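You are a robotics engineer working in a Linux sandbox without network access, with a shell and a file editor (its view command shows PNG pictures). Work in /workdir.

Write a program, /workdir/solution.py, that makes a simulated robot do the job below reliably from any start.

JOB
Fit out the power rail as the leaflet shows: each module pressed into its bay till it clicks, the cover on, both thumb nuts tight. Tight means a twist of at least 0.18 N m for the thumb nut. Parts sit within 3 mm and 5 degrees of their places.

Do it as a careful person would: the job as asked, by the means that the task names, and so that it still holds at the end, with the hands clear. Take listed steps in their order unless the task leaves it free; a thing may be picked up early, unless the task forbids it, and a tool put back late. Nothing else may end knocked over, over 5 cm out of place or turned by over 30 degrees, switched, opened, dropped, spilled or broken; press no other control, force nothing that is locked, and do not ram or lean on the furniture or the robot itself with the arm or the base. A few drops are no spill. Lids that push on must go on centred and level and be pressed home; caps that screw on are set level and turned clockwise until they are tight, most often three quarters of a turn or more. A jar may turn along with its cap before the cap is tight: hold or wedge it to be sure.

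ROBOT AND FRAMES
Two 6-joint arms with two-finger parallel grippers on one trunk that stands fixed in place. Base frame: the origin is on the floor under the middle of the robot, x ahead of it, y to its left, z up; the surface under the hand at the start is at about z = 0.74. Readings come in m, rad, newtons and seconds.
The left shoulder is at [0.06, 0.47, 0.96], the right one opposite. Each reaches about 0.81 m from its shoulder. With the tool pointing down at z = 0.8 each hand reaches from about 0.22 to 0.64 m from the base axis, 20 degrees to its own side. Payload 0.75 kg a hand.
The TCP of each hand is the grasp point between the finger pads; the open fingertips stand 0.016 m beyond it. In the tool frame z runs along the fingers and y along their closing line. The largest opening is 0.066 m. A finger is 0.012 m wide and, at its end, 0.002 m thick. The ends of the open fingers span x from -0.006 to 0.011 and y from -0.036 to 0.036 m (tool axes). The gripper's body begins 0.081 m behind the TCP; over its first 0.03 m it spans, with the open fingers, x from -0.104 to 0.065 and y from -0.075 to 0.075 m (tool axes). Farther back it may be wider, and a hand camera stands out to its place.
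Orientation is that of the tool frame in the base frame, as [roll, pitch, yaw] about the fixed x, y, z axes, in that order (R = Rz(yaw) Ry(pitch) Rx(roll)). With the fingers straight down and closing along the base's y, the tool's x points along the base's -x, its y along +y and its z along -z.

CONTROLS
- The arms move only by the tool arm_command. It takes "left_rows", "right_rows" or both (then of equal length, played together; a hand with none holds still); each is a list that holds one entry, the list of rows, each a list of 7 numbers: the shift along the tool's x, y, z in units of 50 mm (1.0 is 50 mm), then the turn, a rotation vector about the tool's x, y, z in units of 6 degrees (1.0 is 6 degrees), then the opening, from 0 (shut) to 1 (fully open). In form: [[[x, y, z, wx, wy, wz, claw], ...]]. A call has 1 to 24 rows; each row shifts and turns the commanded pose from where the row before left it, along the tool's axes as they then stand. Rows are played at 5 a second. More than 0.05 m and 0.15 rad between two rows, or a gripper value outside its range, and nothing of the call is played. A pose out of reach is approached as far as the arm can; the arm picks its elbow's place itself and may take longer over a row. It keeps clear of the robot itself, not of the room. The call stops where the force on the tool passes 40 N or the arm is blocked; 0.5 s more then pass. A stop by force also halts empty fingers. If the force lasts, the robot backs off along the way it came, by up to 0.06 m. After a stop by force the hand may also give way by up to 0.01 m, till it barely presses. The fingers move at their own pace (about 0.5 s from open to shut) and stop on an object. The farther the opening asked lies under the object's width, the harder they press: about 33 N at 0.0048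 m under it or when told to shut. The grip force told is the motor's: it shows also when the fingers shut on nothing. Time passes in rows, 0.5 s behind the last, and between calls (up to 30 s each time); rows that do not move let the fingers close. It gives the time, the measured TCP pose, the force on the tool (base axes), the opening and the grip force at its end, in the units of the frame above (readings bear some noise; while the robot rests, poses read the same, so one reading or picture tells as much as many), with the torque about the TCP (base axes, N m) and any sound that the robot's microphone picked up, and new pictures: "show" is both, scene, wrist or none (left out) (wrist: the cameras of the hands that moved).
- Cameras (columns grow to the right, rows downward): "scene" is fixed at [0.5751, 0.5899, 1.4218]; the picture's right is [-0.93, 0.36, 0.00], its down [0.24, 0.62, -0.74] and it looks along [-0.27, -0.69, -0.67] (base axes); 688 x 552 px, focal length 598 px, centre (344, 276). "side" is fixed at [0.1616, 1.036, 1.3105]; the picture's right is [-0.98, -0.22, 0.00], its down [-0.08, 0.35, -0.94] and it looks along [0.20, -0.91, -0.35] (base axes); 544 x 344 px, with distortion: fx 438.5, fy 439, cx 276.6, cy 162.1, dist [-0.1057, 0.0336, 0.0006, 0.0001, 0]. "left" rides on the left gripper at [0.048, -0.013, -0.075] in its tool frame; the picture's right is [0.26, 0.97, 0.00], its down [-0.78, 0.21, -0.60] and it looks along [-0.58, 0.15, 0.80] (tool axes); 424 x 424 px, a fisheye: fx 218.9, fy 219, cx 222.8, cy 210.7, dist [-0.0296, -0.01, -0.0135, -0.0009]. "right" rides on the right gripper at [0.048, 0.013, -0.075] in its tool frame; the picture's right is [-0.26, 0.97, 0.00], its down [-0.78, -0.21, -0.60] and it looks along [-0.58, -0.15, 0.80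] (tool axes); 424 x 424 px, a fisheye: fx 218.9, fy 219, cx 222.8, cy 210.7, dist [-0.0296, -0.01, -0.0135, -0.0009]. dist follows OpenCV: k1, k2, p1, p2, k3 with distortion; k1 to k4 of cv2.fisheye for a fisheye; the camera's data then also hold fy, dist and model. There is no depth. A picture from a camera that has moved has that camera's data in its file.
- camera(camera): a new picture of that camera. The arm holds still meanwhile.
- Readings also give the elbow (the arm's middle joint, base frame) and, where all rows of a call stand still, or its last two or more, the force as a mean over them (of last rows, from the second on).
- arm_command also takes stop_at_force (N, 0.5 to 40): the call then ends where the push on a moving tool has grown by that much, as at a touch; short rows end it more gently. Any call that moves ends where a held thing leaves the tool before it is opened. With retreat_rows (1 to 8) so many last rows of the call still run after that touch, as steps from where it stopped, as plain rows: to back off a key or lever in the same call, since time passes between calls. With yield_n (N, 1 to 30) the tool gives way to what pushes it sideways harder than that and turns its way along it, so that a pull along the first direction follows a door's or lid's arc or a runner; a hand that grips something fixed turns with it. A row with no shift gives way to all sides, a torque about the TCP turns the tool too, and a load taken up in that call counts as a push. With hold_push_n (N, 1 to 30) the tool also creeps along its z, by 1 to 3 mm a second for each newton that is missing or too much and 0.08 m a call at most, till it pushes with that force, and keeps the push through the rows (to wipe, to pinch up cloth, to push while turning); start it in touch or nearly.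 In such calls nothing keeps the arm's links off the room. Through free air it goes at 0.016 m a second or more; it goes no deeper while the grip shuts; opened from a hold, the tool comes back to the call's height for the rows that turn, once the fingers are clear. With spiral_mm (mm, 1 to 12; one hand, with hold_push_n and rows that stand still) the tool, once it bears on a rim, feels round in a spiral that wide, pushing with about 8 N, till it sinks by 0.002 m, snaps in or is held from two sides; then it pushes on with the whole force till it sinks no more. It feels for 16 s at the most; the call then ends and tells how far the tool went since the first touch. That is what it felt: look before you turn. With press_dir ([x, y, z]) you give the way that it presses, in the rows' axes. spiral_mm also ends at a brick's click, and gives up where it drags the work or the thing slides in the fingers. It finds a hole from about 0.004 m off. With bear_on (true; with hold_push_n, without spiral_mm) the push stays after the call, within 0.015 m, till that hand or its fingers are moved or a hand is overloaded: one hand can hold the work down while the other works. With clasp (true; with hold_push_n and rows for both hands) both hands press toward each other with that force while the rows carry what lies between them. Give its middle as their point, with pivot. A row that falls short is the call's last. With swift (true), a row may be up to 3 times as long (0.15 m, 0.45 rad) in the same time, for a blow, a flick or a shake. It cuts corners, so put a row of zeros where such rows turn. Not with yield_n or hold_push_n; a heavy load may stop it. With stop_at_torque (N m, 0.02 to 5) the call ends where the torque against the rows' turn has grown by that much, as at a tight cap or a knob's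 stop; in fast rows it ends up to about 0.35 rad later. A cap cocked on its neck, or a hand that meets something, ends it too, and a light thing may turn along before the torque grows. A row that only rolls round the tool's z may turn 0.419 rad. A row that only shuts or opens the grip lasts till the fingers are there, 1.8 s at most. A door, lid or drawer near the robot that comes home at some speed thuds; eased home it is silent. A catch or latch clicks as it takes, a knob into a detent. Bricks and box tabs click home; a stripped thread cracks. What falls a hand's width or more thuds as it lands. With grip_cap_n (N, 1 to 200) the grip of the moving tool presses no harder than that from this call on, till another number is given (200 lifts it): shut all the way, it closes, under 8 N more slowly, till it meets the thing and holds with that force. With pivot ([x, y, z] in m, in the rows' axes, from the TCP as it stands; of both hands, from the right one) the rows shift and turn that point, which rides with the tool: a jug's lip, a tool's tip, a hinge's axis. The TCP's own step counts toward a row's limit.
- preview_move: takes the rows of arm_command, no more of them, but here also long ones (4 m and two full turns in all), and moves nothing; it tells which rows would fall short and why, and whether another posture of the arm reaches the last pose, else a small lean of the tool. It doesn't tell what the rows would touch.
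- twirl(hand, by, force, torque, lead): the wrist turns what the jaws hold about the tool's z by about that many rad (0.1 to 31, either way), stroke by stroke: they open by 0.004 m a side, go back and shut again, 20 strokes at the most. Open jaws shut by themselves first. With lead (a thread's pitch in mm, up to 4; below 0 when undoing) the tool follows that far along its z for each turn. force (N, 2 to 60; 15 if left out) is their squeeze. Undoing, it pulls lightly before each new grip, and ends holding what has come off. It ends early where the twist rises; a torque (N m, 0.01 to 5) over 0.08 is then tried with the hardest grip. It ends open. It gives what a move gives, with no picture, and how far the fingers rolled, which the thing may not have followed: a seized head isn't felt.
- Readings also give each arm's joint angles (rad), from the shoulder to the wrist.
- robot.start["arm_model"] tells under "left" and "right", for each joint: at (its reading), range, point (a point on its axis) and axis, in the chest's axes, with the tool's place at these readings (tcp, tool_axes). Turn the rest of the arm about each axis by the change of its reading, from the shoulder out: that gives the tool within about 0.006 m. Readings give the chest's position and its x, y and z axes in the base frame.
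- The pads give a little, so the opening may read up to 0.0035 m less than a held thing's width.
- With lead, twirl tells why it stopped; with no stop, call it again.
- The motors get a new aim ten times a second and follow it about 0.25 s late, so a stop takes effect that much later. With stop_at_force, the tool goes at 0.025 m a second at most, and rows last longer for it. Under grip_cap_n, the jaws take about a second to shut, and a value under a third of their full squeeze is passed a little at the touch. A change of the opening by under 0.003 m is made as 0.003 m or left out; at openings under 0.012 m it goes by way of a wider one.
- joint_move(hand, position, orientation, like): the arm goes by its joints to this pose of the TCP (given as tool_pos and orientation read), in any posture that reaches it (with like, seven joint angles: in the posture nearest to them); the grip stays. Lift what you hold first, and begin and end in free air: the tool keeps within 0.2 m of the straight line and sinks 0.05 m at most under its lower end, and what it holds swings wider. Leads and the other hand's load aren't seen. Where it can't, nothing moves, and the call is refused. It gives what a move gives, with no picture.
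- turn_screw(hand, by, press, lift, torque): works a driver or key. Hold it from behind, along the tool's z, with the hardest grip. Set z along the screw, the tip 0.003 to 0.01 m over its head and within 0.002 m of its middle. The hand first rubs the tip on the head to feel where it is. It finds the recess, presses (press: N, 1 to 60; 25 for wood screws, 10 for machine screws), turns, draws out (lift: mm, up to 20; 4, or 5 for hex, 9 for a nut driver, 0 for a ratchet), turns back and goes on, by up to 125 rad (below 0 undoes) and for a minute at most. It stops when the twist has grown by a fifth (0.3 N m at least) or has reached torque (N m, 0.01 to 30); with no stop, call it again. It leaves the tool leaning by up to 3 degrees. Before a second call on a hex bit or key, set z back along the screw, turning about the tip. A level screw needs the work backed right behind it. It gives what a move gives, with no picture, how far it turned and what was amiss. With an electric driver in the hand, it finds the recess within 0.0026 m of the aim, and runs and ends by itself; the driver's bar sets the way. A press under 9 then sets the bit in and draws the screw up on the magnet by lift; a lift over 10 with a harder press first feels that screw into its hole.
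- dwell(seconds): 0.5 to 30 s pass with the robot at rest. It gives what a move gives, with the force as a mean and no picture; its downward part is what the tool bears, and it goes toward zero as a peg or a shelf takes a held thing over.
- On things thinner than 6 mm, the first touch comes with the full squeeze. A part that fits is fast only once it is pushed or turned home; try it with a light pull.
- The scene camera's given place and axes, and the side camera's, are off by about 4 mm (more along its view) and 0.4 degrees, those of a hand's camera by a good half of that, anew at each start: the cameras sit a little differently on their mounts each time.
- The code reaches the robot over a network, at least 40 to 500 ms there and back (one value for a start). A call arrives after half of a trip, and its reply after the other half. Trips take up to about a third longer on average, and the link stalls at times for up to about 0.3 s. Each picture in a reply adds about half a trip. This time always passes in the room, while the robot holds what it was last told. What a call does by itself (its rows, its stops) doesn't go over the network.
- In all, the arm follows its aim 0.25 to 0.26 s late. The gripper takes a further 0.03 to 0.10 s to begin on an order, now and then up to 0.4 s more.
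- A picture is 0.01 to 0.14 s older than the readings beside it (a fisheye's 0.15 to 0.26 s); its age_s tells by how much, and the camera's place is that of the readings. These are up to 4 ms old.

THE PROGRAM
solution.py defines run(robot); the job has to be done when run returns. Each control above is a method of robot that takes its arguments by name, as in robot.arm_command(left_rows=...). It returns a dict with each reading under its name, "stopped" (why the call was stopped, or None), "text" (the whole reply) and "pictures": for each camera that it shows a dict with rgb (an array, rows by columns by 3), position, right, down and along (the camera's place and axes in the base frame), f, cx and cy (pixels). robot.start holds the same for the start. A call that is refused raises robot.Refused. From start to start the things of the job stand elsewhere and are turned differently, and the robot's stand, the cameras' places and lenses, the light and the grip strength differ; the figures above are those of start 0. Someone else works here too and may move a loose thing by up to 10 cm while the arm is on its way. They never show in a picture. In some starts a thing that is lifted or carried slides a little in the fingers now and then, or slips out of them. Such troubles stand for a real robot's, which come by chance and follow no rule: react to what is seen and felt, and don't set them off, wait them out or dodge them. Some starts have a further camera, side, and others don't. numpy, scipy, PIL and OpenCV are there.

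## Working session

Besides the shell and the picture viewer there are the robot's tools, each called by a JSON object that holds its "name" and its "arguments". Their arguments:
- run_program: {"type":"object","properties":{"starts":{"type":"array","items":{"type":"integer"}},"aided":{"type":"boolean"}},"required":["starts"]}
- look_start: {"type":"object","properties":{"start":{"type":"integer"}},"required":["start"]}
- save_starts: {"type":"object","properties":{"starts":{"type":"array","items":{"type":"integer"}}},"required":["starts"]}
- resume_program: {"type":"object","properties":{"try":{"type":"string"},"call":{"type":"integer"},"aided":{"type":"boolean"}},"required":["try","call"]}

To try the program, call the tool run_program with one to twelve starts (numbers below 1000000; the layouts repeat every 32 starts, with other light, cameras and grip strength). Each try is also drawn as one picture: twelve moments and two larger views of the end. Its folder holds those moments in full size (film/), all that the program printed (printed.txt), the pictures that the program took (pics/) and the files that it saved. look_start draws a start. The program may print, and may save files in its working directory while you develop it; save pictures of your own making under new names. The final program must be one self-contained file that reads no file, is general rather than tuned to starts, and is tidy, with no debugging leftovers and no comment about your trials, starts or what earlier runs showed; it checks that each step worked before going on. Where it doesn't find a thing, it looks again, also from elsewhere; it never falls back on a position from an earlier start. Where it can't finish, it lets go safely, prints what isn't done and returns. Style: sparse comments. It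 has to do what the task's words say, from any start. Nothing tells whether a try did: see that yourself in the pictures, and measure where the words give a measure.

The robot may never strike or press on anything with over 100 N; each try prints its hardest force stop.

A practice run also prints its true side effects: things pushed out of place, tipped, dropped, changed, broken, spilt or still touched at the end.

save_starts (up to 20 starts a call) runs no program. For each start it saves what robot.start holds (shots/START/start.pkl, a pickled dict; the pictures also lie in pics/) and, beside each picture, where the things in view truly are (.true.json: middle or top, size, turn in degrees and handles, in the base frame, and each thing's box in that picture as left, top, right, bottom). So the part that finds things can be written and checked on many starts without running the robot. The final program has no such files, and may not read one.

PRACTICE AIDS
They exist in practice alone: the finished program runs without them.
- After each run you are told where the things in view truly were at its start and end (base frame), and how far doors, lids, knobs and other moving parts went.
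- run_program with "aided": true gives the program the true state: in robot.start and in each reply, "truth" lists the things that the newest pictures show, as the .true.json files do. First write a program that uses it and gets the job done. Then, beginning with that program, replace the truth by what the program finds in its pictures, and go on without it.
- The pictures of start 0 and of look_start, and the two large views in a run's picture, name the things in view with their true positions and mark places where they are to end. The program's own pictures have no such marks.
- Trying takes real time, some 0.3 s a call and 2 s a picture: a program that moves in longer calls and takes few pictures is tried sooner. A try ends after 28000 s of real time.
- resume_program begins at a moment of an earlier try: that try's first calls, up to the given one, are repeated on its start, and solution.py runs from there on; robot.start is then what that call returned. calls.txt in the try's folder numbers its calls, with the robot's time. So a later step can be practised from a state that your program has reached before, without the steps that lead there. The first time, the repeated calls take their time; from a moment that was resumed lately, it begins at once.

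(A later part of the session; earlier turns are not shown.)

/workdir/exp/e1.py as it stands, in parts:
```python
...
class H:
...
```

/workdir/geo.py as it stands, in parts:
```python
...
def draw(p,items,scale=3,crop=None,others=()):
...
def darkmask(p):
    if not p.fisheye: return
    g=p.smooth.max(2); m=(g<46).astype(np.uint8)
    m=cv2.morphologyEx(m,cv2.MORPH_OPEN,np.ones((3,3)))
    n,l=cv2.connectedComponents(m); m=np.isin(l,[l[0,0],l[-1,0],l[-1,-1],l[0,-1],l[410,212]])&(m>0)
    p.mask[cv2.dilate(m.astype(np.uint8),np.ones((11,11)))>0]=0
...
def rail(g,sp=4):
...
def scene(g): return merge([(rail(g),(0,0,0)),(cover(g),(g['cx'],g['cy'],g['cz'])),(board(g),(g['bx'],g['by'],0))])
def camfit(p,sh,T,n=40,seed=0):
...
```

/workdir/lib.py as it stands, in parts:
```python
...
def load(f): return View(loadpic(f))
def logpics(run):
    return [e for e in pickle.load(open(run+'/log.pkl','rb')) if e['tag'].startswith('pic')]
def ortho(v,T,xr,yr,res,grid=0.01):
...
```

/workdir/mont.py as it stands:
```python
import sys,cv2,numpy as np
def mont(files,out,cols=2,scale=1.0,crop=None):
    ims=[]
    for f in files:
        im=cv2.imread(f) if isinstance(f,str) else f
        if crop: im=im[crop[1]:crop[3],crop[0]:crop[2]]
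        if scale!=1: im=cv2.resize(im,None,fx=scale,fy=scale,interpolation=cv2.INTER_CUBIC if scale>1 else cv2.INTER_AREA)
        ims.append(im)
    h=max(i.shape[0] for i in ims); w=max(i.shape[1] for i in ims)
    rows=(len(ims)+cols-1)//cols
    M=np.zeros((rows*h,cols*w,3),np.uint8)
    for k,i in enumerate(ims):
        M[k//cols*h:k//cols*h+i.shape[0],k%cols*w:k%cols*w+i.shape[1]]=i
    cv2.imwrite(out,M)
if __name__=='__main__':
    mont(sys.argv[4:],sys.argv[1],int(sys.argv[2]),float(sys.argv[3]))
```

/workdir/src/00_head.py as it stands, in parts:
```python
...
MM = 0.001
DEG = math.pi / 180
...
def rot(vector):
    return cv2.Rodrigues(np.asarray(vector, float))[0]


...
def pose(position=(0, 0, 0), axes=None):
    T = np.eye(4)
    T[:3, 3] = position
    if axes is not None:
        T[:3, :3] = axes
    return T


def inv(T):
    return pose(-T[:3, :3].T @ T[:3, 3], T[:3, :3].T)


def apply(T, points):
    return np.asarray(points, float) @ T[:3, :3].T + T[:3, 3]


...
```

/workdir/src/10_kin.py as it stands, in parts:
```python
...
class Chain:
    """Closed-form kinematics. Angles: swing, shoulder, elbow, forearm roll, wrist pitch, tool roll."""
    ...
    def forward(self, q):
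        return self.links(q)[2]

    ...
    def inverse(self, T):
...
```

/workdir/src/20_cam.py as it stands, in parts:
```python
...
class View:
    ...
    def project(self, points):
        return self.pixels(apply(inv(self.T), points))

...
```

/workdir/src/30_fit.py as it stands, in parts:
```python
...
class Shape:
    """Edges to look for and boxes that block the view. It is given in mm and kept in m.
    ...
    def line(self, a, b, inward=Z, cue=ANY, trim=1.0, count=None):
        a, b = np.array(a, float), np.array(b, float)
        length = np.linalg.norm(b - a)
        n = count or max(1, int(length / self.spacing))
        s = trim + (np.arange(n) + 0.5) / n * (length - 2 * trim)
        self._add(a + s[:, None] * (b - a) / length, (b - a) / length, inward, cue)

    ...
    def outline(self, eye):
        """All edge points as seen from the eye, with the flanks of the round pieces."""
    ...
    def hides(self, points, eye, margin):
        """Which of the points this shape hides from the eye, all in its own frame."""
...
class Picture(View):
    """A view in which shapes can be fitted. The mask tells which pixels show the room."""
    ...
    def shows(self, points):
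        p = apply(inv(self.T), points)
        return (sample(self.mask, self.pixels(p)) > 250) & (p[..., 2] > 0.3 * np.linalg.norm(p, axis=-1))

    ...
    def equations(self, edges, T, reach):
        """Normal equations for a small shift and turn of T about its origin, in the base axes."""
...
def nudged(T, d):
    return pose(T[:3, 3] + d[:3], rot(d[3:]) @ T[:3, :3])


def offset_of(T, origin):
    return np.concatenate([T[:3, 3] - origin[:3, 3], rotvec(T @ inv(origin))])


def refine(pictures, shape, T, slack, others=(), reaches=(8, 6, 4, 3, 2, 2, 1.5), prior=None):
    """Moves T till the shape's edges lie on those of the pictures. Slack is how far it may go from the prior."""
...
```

View /workdir/v/a.png

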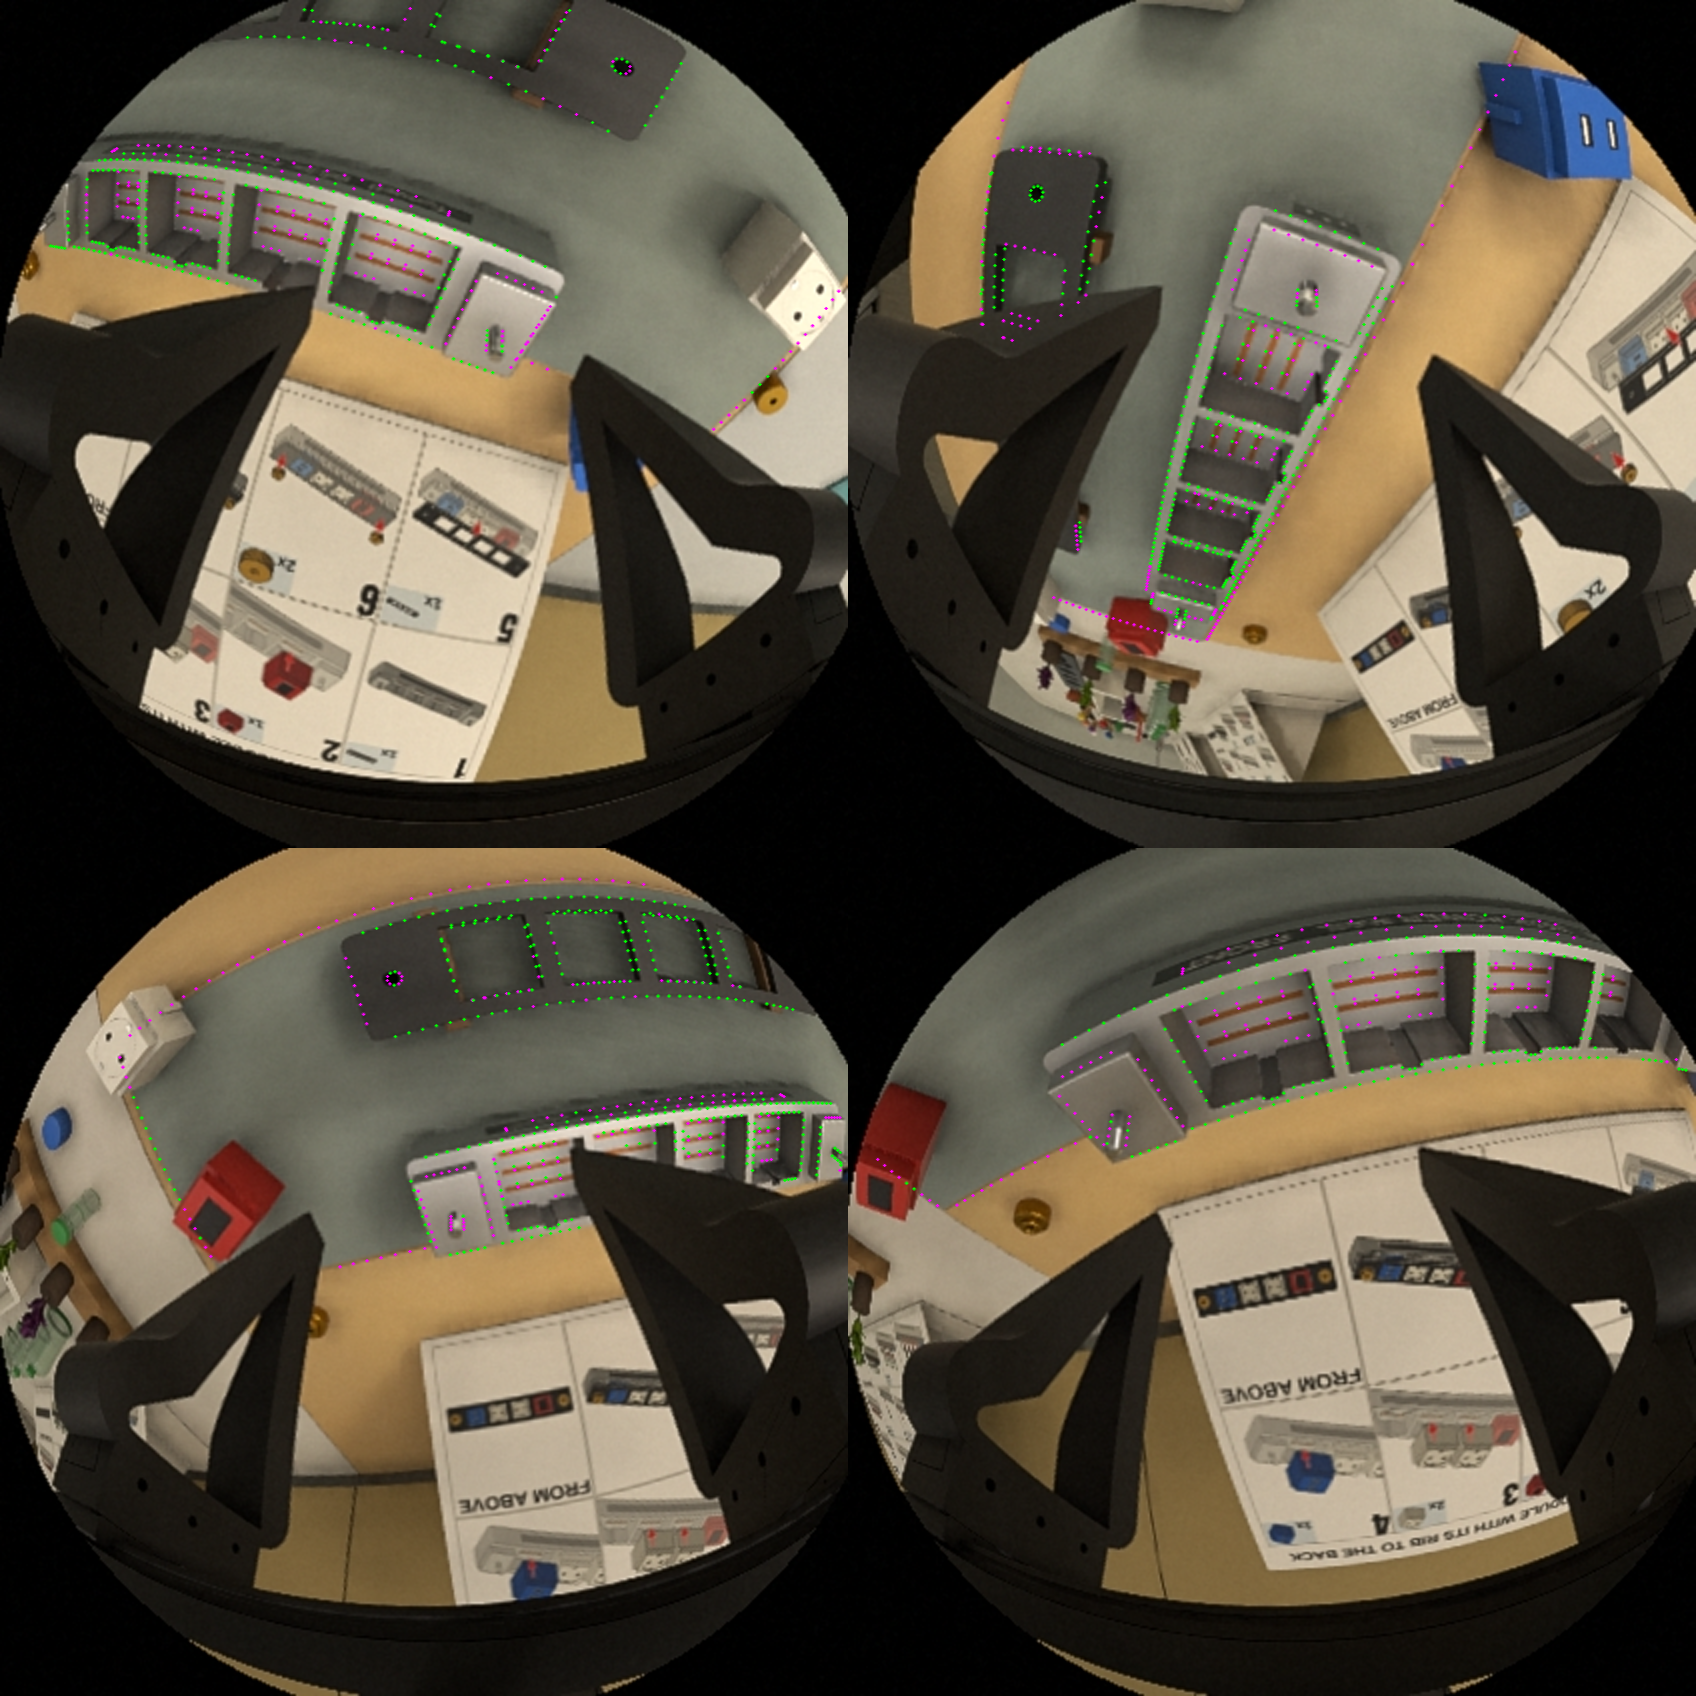

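```bash
cd /workdir; cat >> geo.py <<'E'
def visidx(p,sh,T):
    eye=apply(inv(T),p.T[:3,3]); e=sh.outline(eye)
    return eye,np.flatnonzero(p.shows(apply(T,e[:,0]))&~sh.hides(e[:,0],eye,-0.25*MM))
def bundle(build,g,free,obs,reaches=(6,5,4,3,3,2,2,2,1.5,1.5),slack=[.02]*3+[.1]*3):
    """obs: list of [picture,T]"""
    g=dict(g); n=len(free)
    for reach in reaches:
        sh=build(g); shs=[build({**g,k:g[k]+0.05}) for k in free]
        blocks=[]
        for p,T in obs:
            eye,ix=visidx(p,sh,T); e=sh.outline(eye)[ix]
            J,off,tr=p.equations(e,T,reach)
            Jg=np.stack([(((s.outline(eye)[ix][:,0]-e[:,0])@T[:3,:3].T)*J[:,:3]).sum(1)/0.05 for s in shs],1)
            blocks.append((J,Jg,off,tr))
        dg=np.zeros(n); dp=[np.zeros(6) for _ in obs]
        for it in range(4):
            A=np.eye(n)/9; b=np.zeros(n); keep=[]; res=[]
            for (J,Jg,off,tr),d in zip(blocks,dp):
                miss=off-J@d-Jg@dg; w=tr/(1+(miss/(0.4*reach))**2)**2; res.append(miss[tr>.5])
                Hpp=np.linalg.inv((J.T*w)@J+np.diag(1/np.square(slack))); Hpg=(J.T*w)@Jg; bp=(J.T*w)@off
                A+=(Jg.T*w)@Jg-Hpg.T@Hpp@Hpg; b+=(Jg.T*w)@off-Hpg.T@Hpp@bp; keep.append((Hpp,Hpg,bp))
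            dg=np.linalg.solve(A,b); dp=[H@(bp-Hg@dg) for H,Hg,bp in keep]
        for k,d in zip(free,dg): g[k]+=d
        for o,d in zip(obs,dp): o[1]=nudged(o[1],d)
    sd=np.sqrt(np.diag(np.linalg.inv(A)))*.4
    print('median miss',np.median(np.abs(np.concatenate(res))))
    print(', '.join(f'{k}={g[k]:.2f}({s:.2f})' for k,s in zip(free,sd)))
    return g
E
python3 - <<'E'
from geo import *
P=logpics('runs/004_start1')
V=[Picture(list(e['r']['pictures'].values())[0]) for e in P]
F=pickle.load(open('F.pkl','rb'))
ids=[0,1,2,3,4,5,6,7,8,10,16,17,18,20]
for i in ids: darkmask(V[i])
obs=[[V[i],F[i]] for i in ids]
g={**G,'floor':4,'lab':97,'l0':18,'l1':30,'b1':140,'bt':46}
g=bundle(scene,g,[k for k in G if k not in('L','cL','top','sl','bz')],obs)
pickle.dump(g,open('g.pkl','wb'))
sh=scene(g)
mont([draw(obs[i][0],[(sh,obs[i][1])],2,(0,0,424,300)) for i in(2,8,10,11,5,9)],'v/a.png',2)
E
```

```text
median miss 0.13832599751446842
rim=34.03(0.14), bay=22.87(0.02), bayy=22.86(0.02), pitch=51.05(0.03), slot=3.69(0.06), slotd=2.91(0.06), floor=8.50(0.15), sy=10.94(0.03), sw=1.74(0.02), b0=108.47(0.07), b1=139.43(0.06), bw=21.79(0.04), bt=45.69(0.15), stud=124.15(0.07), sr=2.99(0.03), lab=100.12(0.10), l0=20.35(0.20), l1=34.03(0.15), W=29.05(0.02), cW=28.93(0.03), win=20.14(0.04), winy=20.08(0.04), cp=51.01(0.04), hole=3.56(0.05), hx=124.02(0.08), ct=7.43(0.08), bL=305.51(0.16), bW=100.71(0.07), cx=0.25(0.05), cy=-117.80(0.06), cz=12.70(0.15), bx=0.33(0.11), by=-59.85(0.07)
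```

View /workdir/v/a.png

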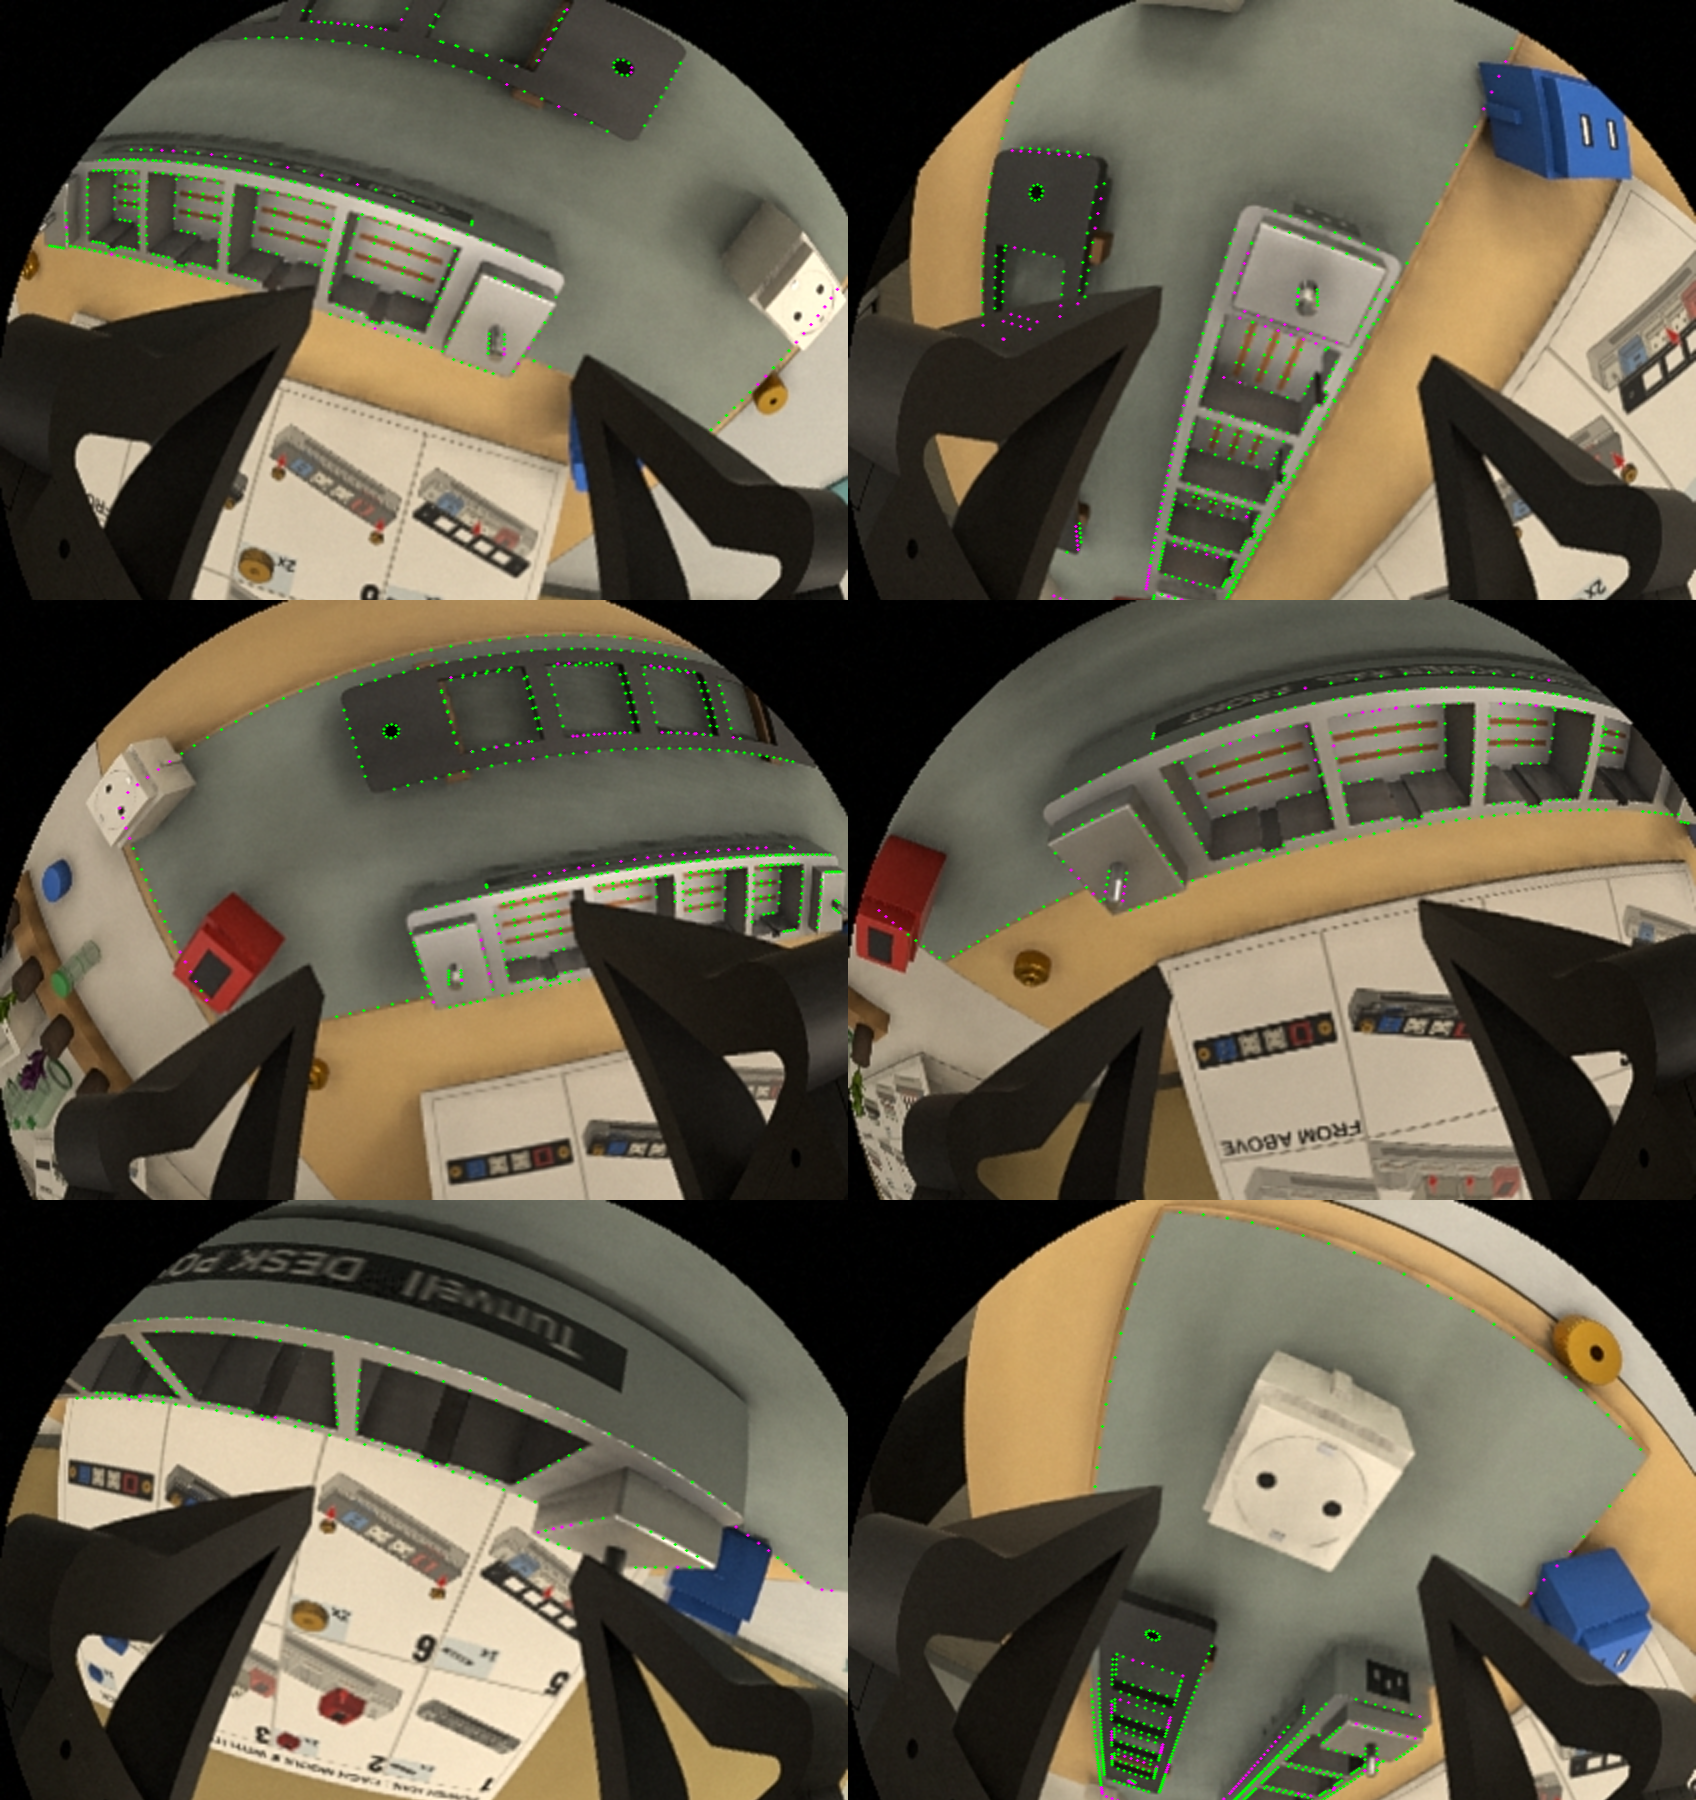

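```bash
cd /workdir
cat > an2.py <<'E'
from geo import *
from scipy.optimize import least_squares
P=logpics('runs/004_start1'); st=pickle.load(open('shots/1/start.pkl','rb'))
V=[Picture(list(e['r']['pictures'].values())[0]) for e in P]
F=pickle.load(open('F.pkl','rb')); g=pickle.load(open('g.pkl','rb')); g.update(l0=13,l1=25); sh=scene(g)
T=pose([0.503,-0.035,0.75],rot(Z*-90*DEG))
def read(r,h): return pose(r[h+'_tool_pos'],Rotation.from_euler('xyz',r[h+'_orientation']).as_matrix())
for h,ids in(('left',[1,2,3,4,5,6,7,8,9,10,11,13]),('right',[0,16,17,18,20])):
    c=Chain(st,h); D=[]
    for i in ids:
        darkmask(V[i]); f=refine([V[i]],sh,F[i],[.03]*3+[.2]*3); M=read(P[i]['last'],h); mount=inv(M)@V[i].T
        print(i,round(f.score,2),f.count,mount[:3,3]*1e3,'tool err',offset_of(T@inv(f.T)@M,M)*[1e3,1e3,1e3,57,57,57])
        D.append((c.inverse(M),mount,V[i].T,f))
    def res(x):
        r=[]
        for q,mount,C,f in D:
            Ct=c.forward(q+x[:6])@nudged(mount,x[6:12])
            w,U=np.linalg.eigh(f.info); S=(U*np.sqrt(1/(1/np.maximum(w,1e-9)+ (0.3e-3)**2)))@U.T
            r.append(S@offset_of(C@inv(Ct)@nudged(T,x[12:18]),f.T))
        return np.concatenate(r+[x[:6]/.1,x[6:9]/.002,x[9:12]/.005,x[12:15]/.0005,x[15:]/.002])
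    x=least_squares(res,np.zeros(18)).x
    print('offs deg',x[:6]/DEG,'mount',x[6:9]*1e3,x[9:12]/DEG)
    for (q,mount,C,f),i in zip(D,ids):
        Ct=c.forward(q+x[:6])@nudged(mount,x[6:12])
        print(i,np.round(offset_of(T@inv(f.T)@C,Ct)*[1e3,1e3,1e3,57,57,57],1))
E
python3 an2.py
```

```text
1 0.75 597 [ 47.8913 -11.7104 -74.2231] tool err [ 0.6396 -0.1198  3.3625 -2.4362  1.2705  5.5838]
2 0.82 512 [ 47.9598 -11.916  -74.661 ] tool err [ 0.4323  2.154   2.1844 -3.2141  1.5218  5.515 ]
3 0.85 373 [ 47.8645 -11.9991 -74.5789] tool err [ 0.771   4.5612  0.6929 -4.0192  1.7376  5.2296]
4 0.81 372 [ 48.112  -12.0336 -74.8651] tool err [ 1.5099  6.9704 -1.3287 -4.5702  1.9063  4.5373]
5 0.8 185 [ 48.0939 -12.0454 -74.9757] tool err [ 2.0757 11.2021 -2.449  -4.8611  1.7343  4.4759]
6 0.77 433 [ 48.2807 -12.2644 -75.1529] tool err [ 3.7923  3.3057  4.846  -3.9056  2.6634  5.7442]
7 0.75 513 [ 48.1401 -13.0493 -75.0202] tool err [ 3.2669 -0.7194  7.4728 -2.8776  2.5427  5.8403]
8 0.76 578 [ 48.2806 -12.671  -74.7601] tool err [ 0.3603 -2.0306  3.8591 -2.9164  1.5514  5.3061]
9 0.86 129 [ 47.9433 -11.616  -74.5443] tool err [ 0.9876  0.2447  2.7174 -2.5291  0.6812  6.4855]
10 0.73 692 [ 48.3071 -12.732  -74.9289] tool err [ 2.8128 -2.243   4.4917 -2.6667  1.6715  6.8132]
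11 0.75 63 [ 47.1647 -12.6116 -74.6095] tool err [-2.9026  0.5271  1.6378 -1.9207  0.788   6.4331]
13 0.52 190 [ 48.4355 -12.5389 -74.6663] tool err [ 8.8904 18.7248  3.1661 -3.7619  5.0489  5.9262]
offs deg [ 1.0426  0.0144 -0.1725 -2.936  -0.319  -3.6636] mount [-1.0274  1.0859 -1.742 ] [ 0.086  -0.3975 -0.0328]
1 [-1.9  0.1  0.4  0.   0.1  0.3]
2 [-1.8  0.5  0.6 -0.   0.1  0.3]
3 [-1.4  0.6  1.  -0.1  0.2  0.3]
4 [-1.3  0.8  1.  -0.1  0.1  0.2]
5 [-1.2  0.9  1.  -0.2  0.2  0. ]
6 [-2.4 -0.1  0.7 -0.1  0.1  0.3]
7 [-3.  -0.   1.1  0.  -0.1  0.4]
8 [-3.   0.1  0.6 -0.  -0.1  0.3]
9 [-2.1  1.2 -0.1 -0.3 -0.   0.2]
10 [-2.4  0.1 -0.  -0.1  0.1  0.4]
11 [-1.5  1.2 -0.1 -0.1  0.2  0.3]
13 [ 8.4 19.1  1.5 -0.5  3.8  0.3]
0 0.81 318 [ 47.9942  12.2512 -73.8549] tool err [-1.5977  2.0926  4.8606 -0.5056  0.0147  0.5504]
16 0.81 614 [ 47.8772  13.0121 -74.    ] tool err [-2.2188  0.3997  4.9085 -0.5556 -0.0832  0.4317]
17 0.81 380 [ 48.5611  13.3611 -74.3373] tool err [-3.0682 -0.1186  3.2031 -0.7604 -0.1675  0.0529]
18 0.82 552 [ 47.1748  12.8177 -74.0342] tool err [-1.4554 -3.6253  4.6487 -0.1854  0.1631  0.5277]
20 0.83 552 [ 47.22    12.4787 -74.5022] tool err [-0.4394 -3.2796  4.5562 -0.1142  0.2035  0.6026]
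offs deg [-0.0822  0.2123 -0.4776 -0.162   0.6836 -0.5671] mount [ 1.9735  1.8014 -4.2931] [ 0.0902 -0.1159 -0.0164]
0 [-0.6  1.3 -1.  -0.1 -0.2  0. ]
16 [-1.2  0.1 -0.2 -0.1 -0.2 -0.1]
17 [-0.7 -0.4 -0.1  0.  -0.1 -0.1]
18 [-0.2 -0.6 -0.2  0.1  0.  -0. ]
20 [-0.6  0.1 -0.3  0.  -0.1  0. ]
```

```bash
cd /workdir
cat >> geo.py <<'E'
GM=dict(w=22.5,wy=22.5,h=38,t=19.5,ty=19.5,top=47,rw=3,rd=2.5,r0=0,r1=20,z0=0)
def module(g):
    s=Shape(3);A=np.array;C=dict(count=12)
    for w,wy,z0,z1 in((g['w'],g['wy'],g['z0'],g['h']),(g['t'],g['ty'],g['h'],g['top'])):
        s.box((-w,-wy,z0),(w,wy,z1))
        for k in(-1,1):
            for z in(z0,z1):
                s.line((-18,k*wy,z),(18,k*wy,z),**C); s.line((k*w,-18,z),(k*w,18,z),**C)
            for j in(-1,1): s.line((k*w,j*wy,z0),(k*w,j*wy,z1),X,count=10 if z1<42 else 3)
    s.box((-g['rw'],g['wy'],g['r0']),(g['rw'],g['wy']+g['rd'],g['r1']))
    for k in(-1,1):
        for y in(g['wy'],g['wy']+g['rd']): s.line((k*g['rw'],y,g['r0']),(k*g['rw'],y,g['r1']),X,count=6)
    for z in(g['r0'],g['r1']): s.line((-2.5,g['wy']+g['rd'],z),(2.5,g['wy']+g['rd'],z),count=2,trim=0)
    return s
E
python3 - <<'E'
from geo import *
P=logpics('runs/004_start1')
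V=[Picture(list(e['r']['pictures'].values())[0]) for e in P]
F=pickle.load(open('F.pkl','rb')); g=pickle.load(open('g.pkl','rb')); g.update(l0=13,l1=25); sh=scene(g)
T=pose([0.503,-0.035,0.75],rot(Z*-90*DEG))
for i in (1,7,8,9,10,11,16,20,2,13,19):
    darkmask(V[i]); 
    if i==13: f=camfit(V[i],sh,T@inv(F[7])@V[7].T@inv(V[7].T)@F[7]@inv(T)@F[7])
    else: f=refine([V[i]],sh,F[i],[.03]*3+[.2]*3)
    if i!=19: V[i].T=T@inv(f.T)@V[i].T
W=pose([0.418,0.206,0.75],rot(Z*-3*DEG)); W[:3,3]-=W[:3,1]*0.0013
Rd=pose([0.471,-0.288,0.75],rot(Z*-153*DEG)); Rd[:3,3]-=Rd[:3,1]*0.0013
B=pose([0.566,0.192,0.746],rot(Z*125*DEG))
m=module(GM); obs=[]
for i,M in((1,W),(9,W),(10,W),(11,W),(16,Rd),(19,Rd),(20,Rd),(8,B),(13,B),(1,B)):
    best=max((refine([V[i]],m,nudged(M,np.random.randn(6)*[.003,.003,.002,.1,.1,.03]*(k>0)*(2 if M is B else .5)),[.02]*3+[.3]*3) for k in range(30)),key=lambda f:f.score)
    print(i,round(best.score,2),best.count,offset_of(best.T,M)*[1e3,1e3,1e3,57,57,57]); obs.append([V[i],best.T])
g=bundle(module,GM,['wy','h','t','ty','top','rw','rd','r1'],obs,reaches=(4,3,3,2,2,2))
m=module(g); ims=[]
for p,M in obs:
    c=p.project(apply(M,[0,0,.023])); c=np.clip(c,65,359); ims.append(draw(p,[(m,M)],3,(c[0]-65,c[1]-65,c[0]+65,c[1]+65)))
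for k in (2,6,8): ims.append(ortho(obs[k][0],obs[k][1]@pose([0,0,.047]),(-.024,.024),(-.024,.024),.048/390,.005))
ims.append(ortho(obs[3][0],obs[3][1]@pose([0,-.0225,.024],rot(X*90*DEG)),(-.024,.024),(-.024,.024),.048/390,.005))
ims.append(ortho(obs[7][0],obs[7][1]@pose([0,.0235,.024],rot(Z*180*DEG)@rot(X*90*DEG)),(-.024,.024),(-.024,.024),.048/390,.005))
ims.append(ortho(V[5],pose([0.503-0.029,-0.035,0.75],rot(Z*-90*DEG)@rot(X*90*DEG)),(-.12,-.06),(-.01,.05),.06/390,.005)) if 0 else None
mont([ims[k] for k in(1,2,3,5,6,7,8,10,11,12,13,14)],'v/a.png',4)
E
```

```text
1 0.64 151 [-0.7141  1.1907 -1.33    0.7542  0.8335  0.1554]
9 0.73 151 [ 0.4808 -0.1329 -0.4497 -0.53   -0.418  -0.4801]
10 0.74 158 [ 0.3357 -1.2007 -0.6259 -0.6713  0.3443 -0.5367]
11 0.81 159 [ 0.2176  0.5355 -0.8913  0.4642 -0.4728 -0.5027]
16 0.72 116 [ 0.6383 -3.7652 -2.0325 -1.5581 -0.914  -0.0602]
19 0.78 137 [ 2.7285  1.0443 -5.0131  0.5999 -0.3514 -0.18  ]
20 0.75 157 [-0.5168  0.3597 -0.4955  0.3258  0.0107  0.2394]
8 0.83 142 [-2.4135  1.655  -0.1326  0.8849 10.7908  0.8259]
13 0.39 156 [ -1.4661  -2.4242  -2.6285 -22.0631   0.1532  -0.887 ]
1 0.65 182 [-1.0579  1.426  -2.3104 -0.0148 10.6189  0.6748]
median miss 0.15711564183984147
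wy=22.42(0.04), h=36.65(0.21), t=19.35(0.03), ty=19.41(0.04), top=45.29(0.22), rw=3.16(0.05), rd=2.00(0.10), r1=21.45(0.44)
```

View /workdir/v/a.png

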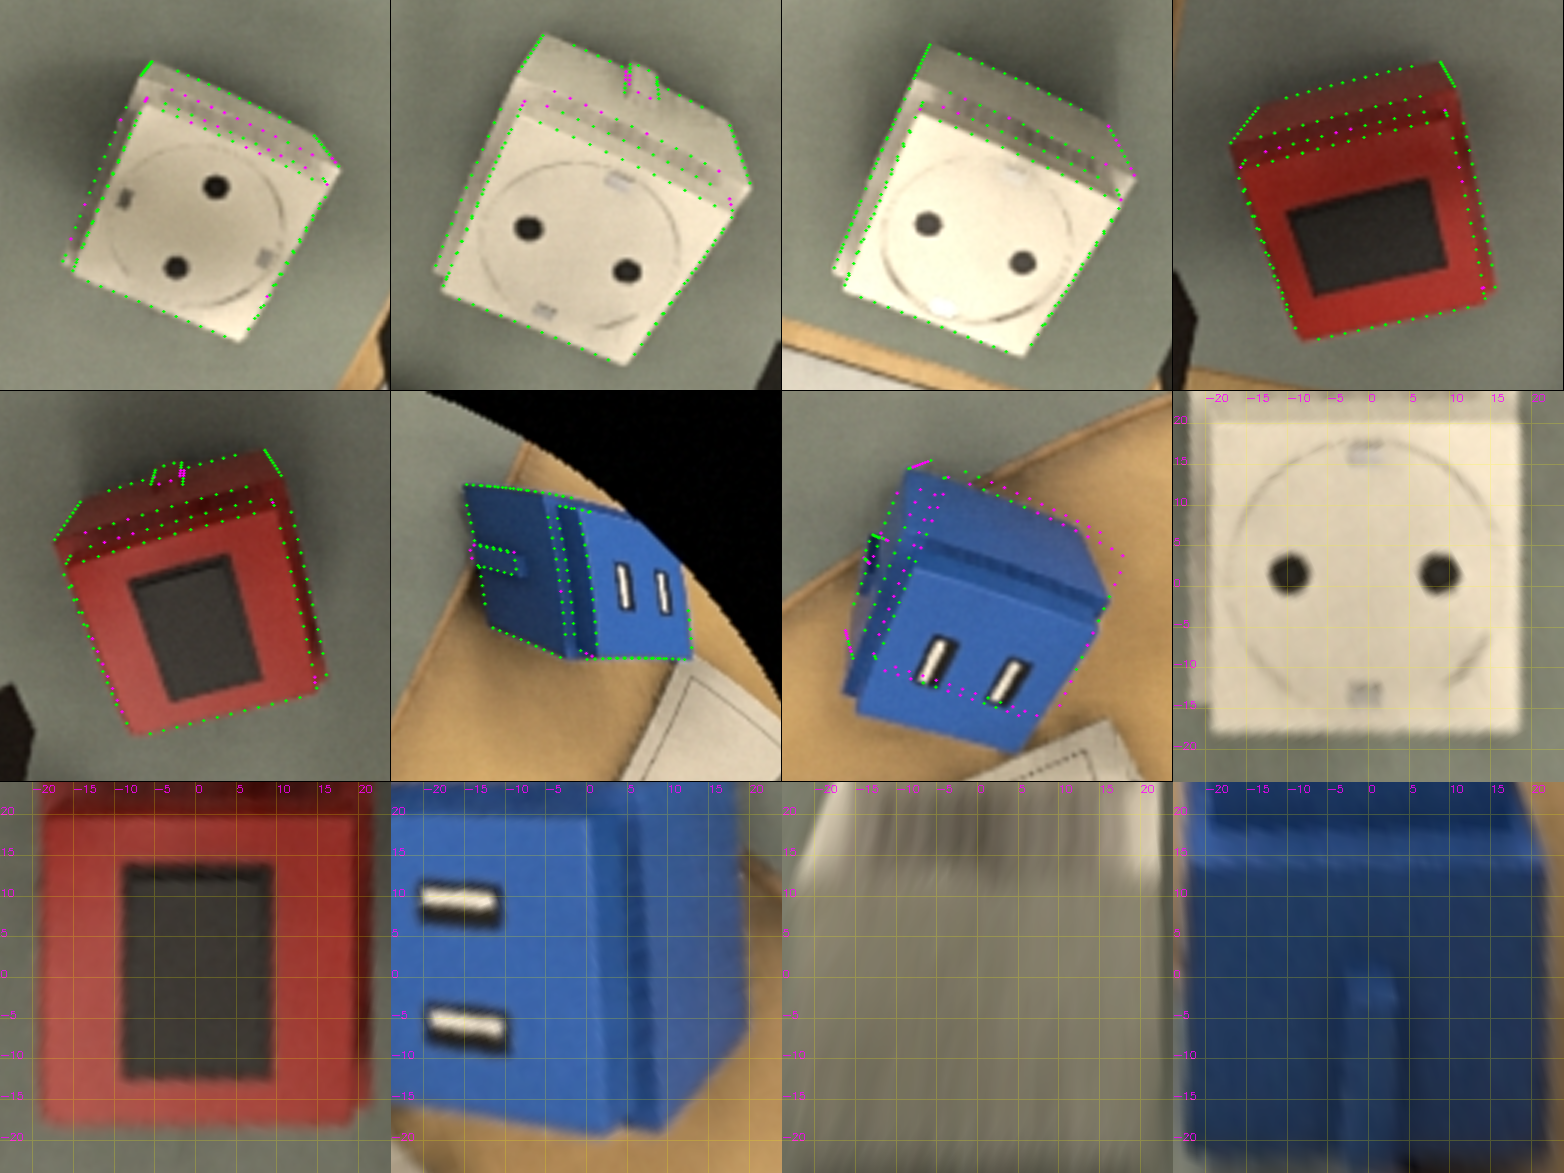

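```bash
cd /workdir
cat >> src/10_kin.py <<'E'

    def jacobian(self, q):
        T = self.forward(q)
        return np.stack([offset_of(self.forward(q + 1e-6 * e), T) / 1e-6 for e in np.eye(6)], 1)
E
cat > an3.py <<'E'
from lib import *
def read(r,h): return pose(r[h+'_tool_pos'],Rotation.from_euler('xyz',r[h+'_orientation']).as_matrix())
LOG=pickle.load(open('runs/004_start1/log.pkl','rb')); st=pickle.load(open('shots/1/start.pkl','rb'))
import cv2
E_=[];T_=[];Q=[]
for e in LOG:
    if e['tag'].startswith('pic'): continue
    h=e['h'];c=Chain(st,h);r=e['r'];q=c.inverse(read(r,h)); qc=c.inverse(e['cmd'])
    E_.append(q-qc); T_.append(c.jacobian(q).T@np.r_[r[h+'_contact_force'],r[h+'_torque']]); Q.append(q)
E_,T_,Q=map(np.array,(E_,T_,Q))
for j in range(6):
    for sl in(slice(17,53),slice(0,None)):
        A=np.stack([T_[sl,j],np.ones(len(T_[sl]))],1); x=np.linalg.lstsq(A,E_[sl,j],rcond=None)[0]
        print(j,'K',1/x[0],'sag',x[1],'res',np.std(E_[sl,j]-A@x),'tau range',T_[sl,j].min().round(2),T_[sl,j].max().round(2))
print(np.c_[E_*1000,T_][:17].round(2))
E
python3 an3.py
```

```text
0 K 304.73254305152045 sag 0.001115474455150971 res 0.0019380857509162545 tau range -0.79 0.55
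0 K 356.45480234132765 sag 0.00046381680435408 res 0.0023001912085335603 tau range -2.92 0.77
1 K -760.3608989723668 sag 0.019615188317619683 res 0.010603651084417604 tau range -1.28 1.71
1 K -778.1760133962642 sag 0.014330303398887384 res 0.013805725117791445 tau range -1.61 1.71
2 K 230.3811555045801 sag -0.011093248177694652 res 0.0025586302890936467 tau range -2.28 2.13
2 K 267.83297590885945 sag -0.008992411157634354 res 0.004631815553310396 tau range -2.28 2.83
3 K -289.7355800248552 sag -0.00557904758766998 res 0.0008984722157201318 tau range -0.24 0.16
3 K -154.43991647616056 sag -0.0031041499919644373 res 0.006253575561826364 tau range -0.24 0.23
4 K -209.6999464795442 sag 0.009799354764706511 res 0.00258585959177324 tau range -1.56 1.3
4 K -356.1089352190352 sag 0.0077667368722068916 res 0.005204516637150733 tau range -1.78 2.28
5 K 31.876443234830692 sag 0.0006371135023293475 res 0.002755231472769009 tau range -0.06 0.04
5 K -50.44571875412146 sag -0.00038830573912251247 res 0.005148962224427456 tau range -0.06 0.06
[[  2.36  15.31  -8.59   5.23   6.46  -2.74   0.12  -0.11  -1.57   0.07  -0.86   0.  ]
 [ -0.65  13.47  -3.83   5.19   3.55  -5.76   0.04  -0.06  -1.54  -0.02  -0.85   0.  ]
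 [ -1.08  12.99  -2.96   5.19   3.16  -6.19  -0.08   0.09  -1.36  -0.11  -0.82  -0.03]
 [ -2.48  -6.73   2.8   -0.17   6.48  -6.04  -0.29   0.88   2.43  -0.12   1.79  -0.01]
 [  2.73  -6.98   4.63  -4.35   5.2    8.25   0.21   1.21   2.51  -0.17   1.82  -0.01]
 [  2.06  -1.81 -12.12  -8.16  16.41   8.67   0.28  -0.14   0.77  -0.08   0.85  -0.01]
 [  3.03   0.06 -11.94 -12.73   9.11  12.69   0.77  -1.08   0.21   0.06   0.85  -0.05]
 [ -7.92  35.29 -15.25  -9.68   0.85   7.57  -2.92   1.38  -1.18   0.15  -1.78  -0.05]
 [ -3.26   9.8    8.74   3.24  -7.98  -8.63  -0.21   0.56   1.33  -0.01   0.66   0.02]
 [ -1.67  -3.59  -0.09  -3.91   0.48  -5.61  -0.75   0.91   2.41   0.16   1.6    0.06]
 [  2.07  -2.38  -3.04  -4.29  -0.35   2.24   0.02   1.09   2.58  -0.07   2.28  -0.02]
 [ -3.19  29.98 -11.98  -5.74   6.84   6.46  -0.25  -0.34  -2.23  -0.07  -1.28   0.02]
 [ -4.61  11.11  -5.78  -3.53   2.43  -1.64  -0.17   0.    -0.87  -0.1   -0.48   0.01]
 [ -1.59  -8.7    2.76  -2.57  -2.95  -1.5    0.3    0.14   1.15  -0.02   0.74  -0.01]
 [ -2.89  -5.09   1.15 -10.58   2.44   3.73   0.67   0.14   1.3    0.23   0.87   0.01]
 [ -1.06  -2.8   -3.87  -4.49   7.38  -6.9   -0.5    0.75   2.05  -0.03   1.43   0.02]
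 [  3.71  34.35 -12.01  -7.21   8.42   3.5   -0.21   0.88  -0.09  -0.15  -0.59  -0.03]]
```

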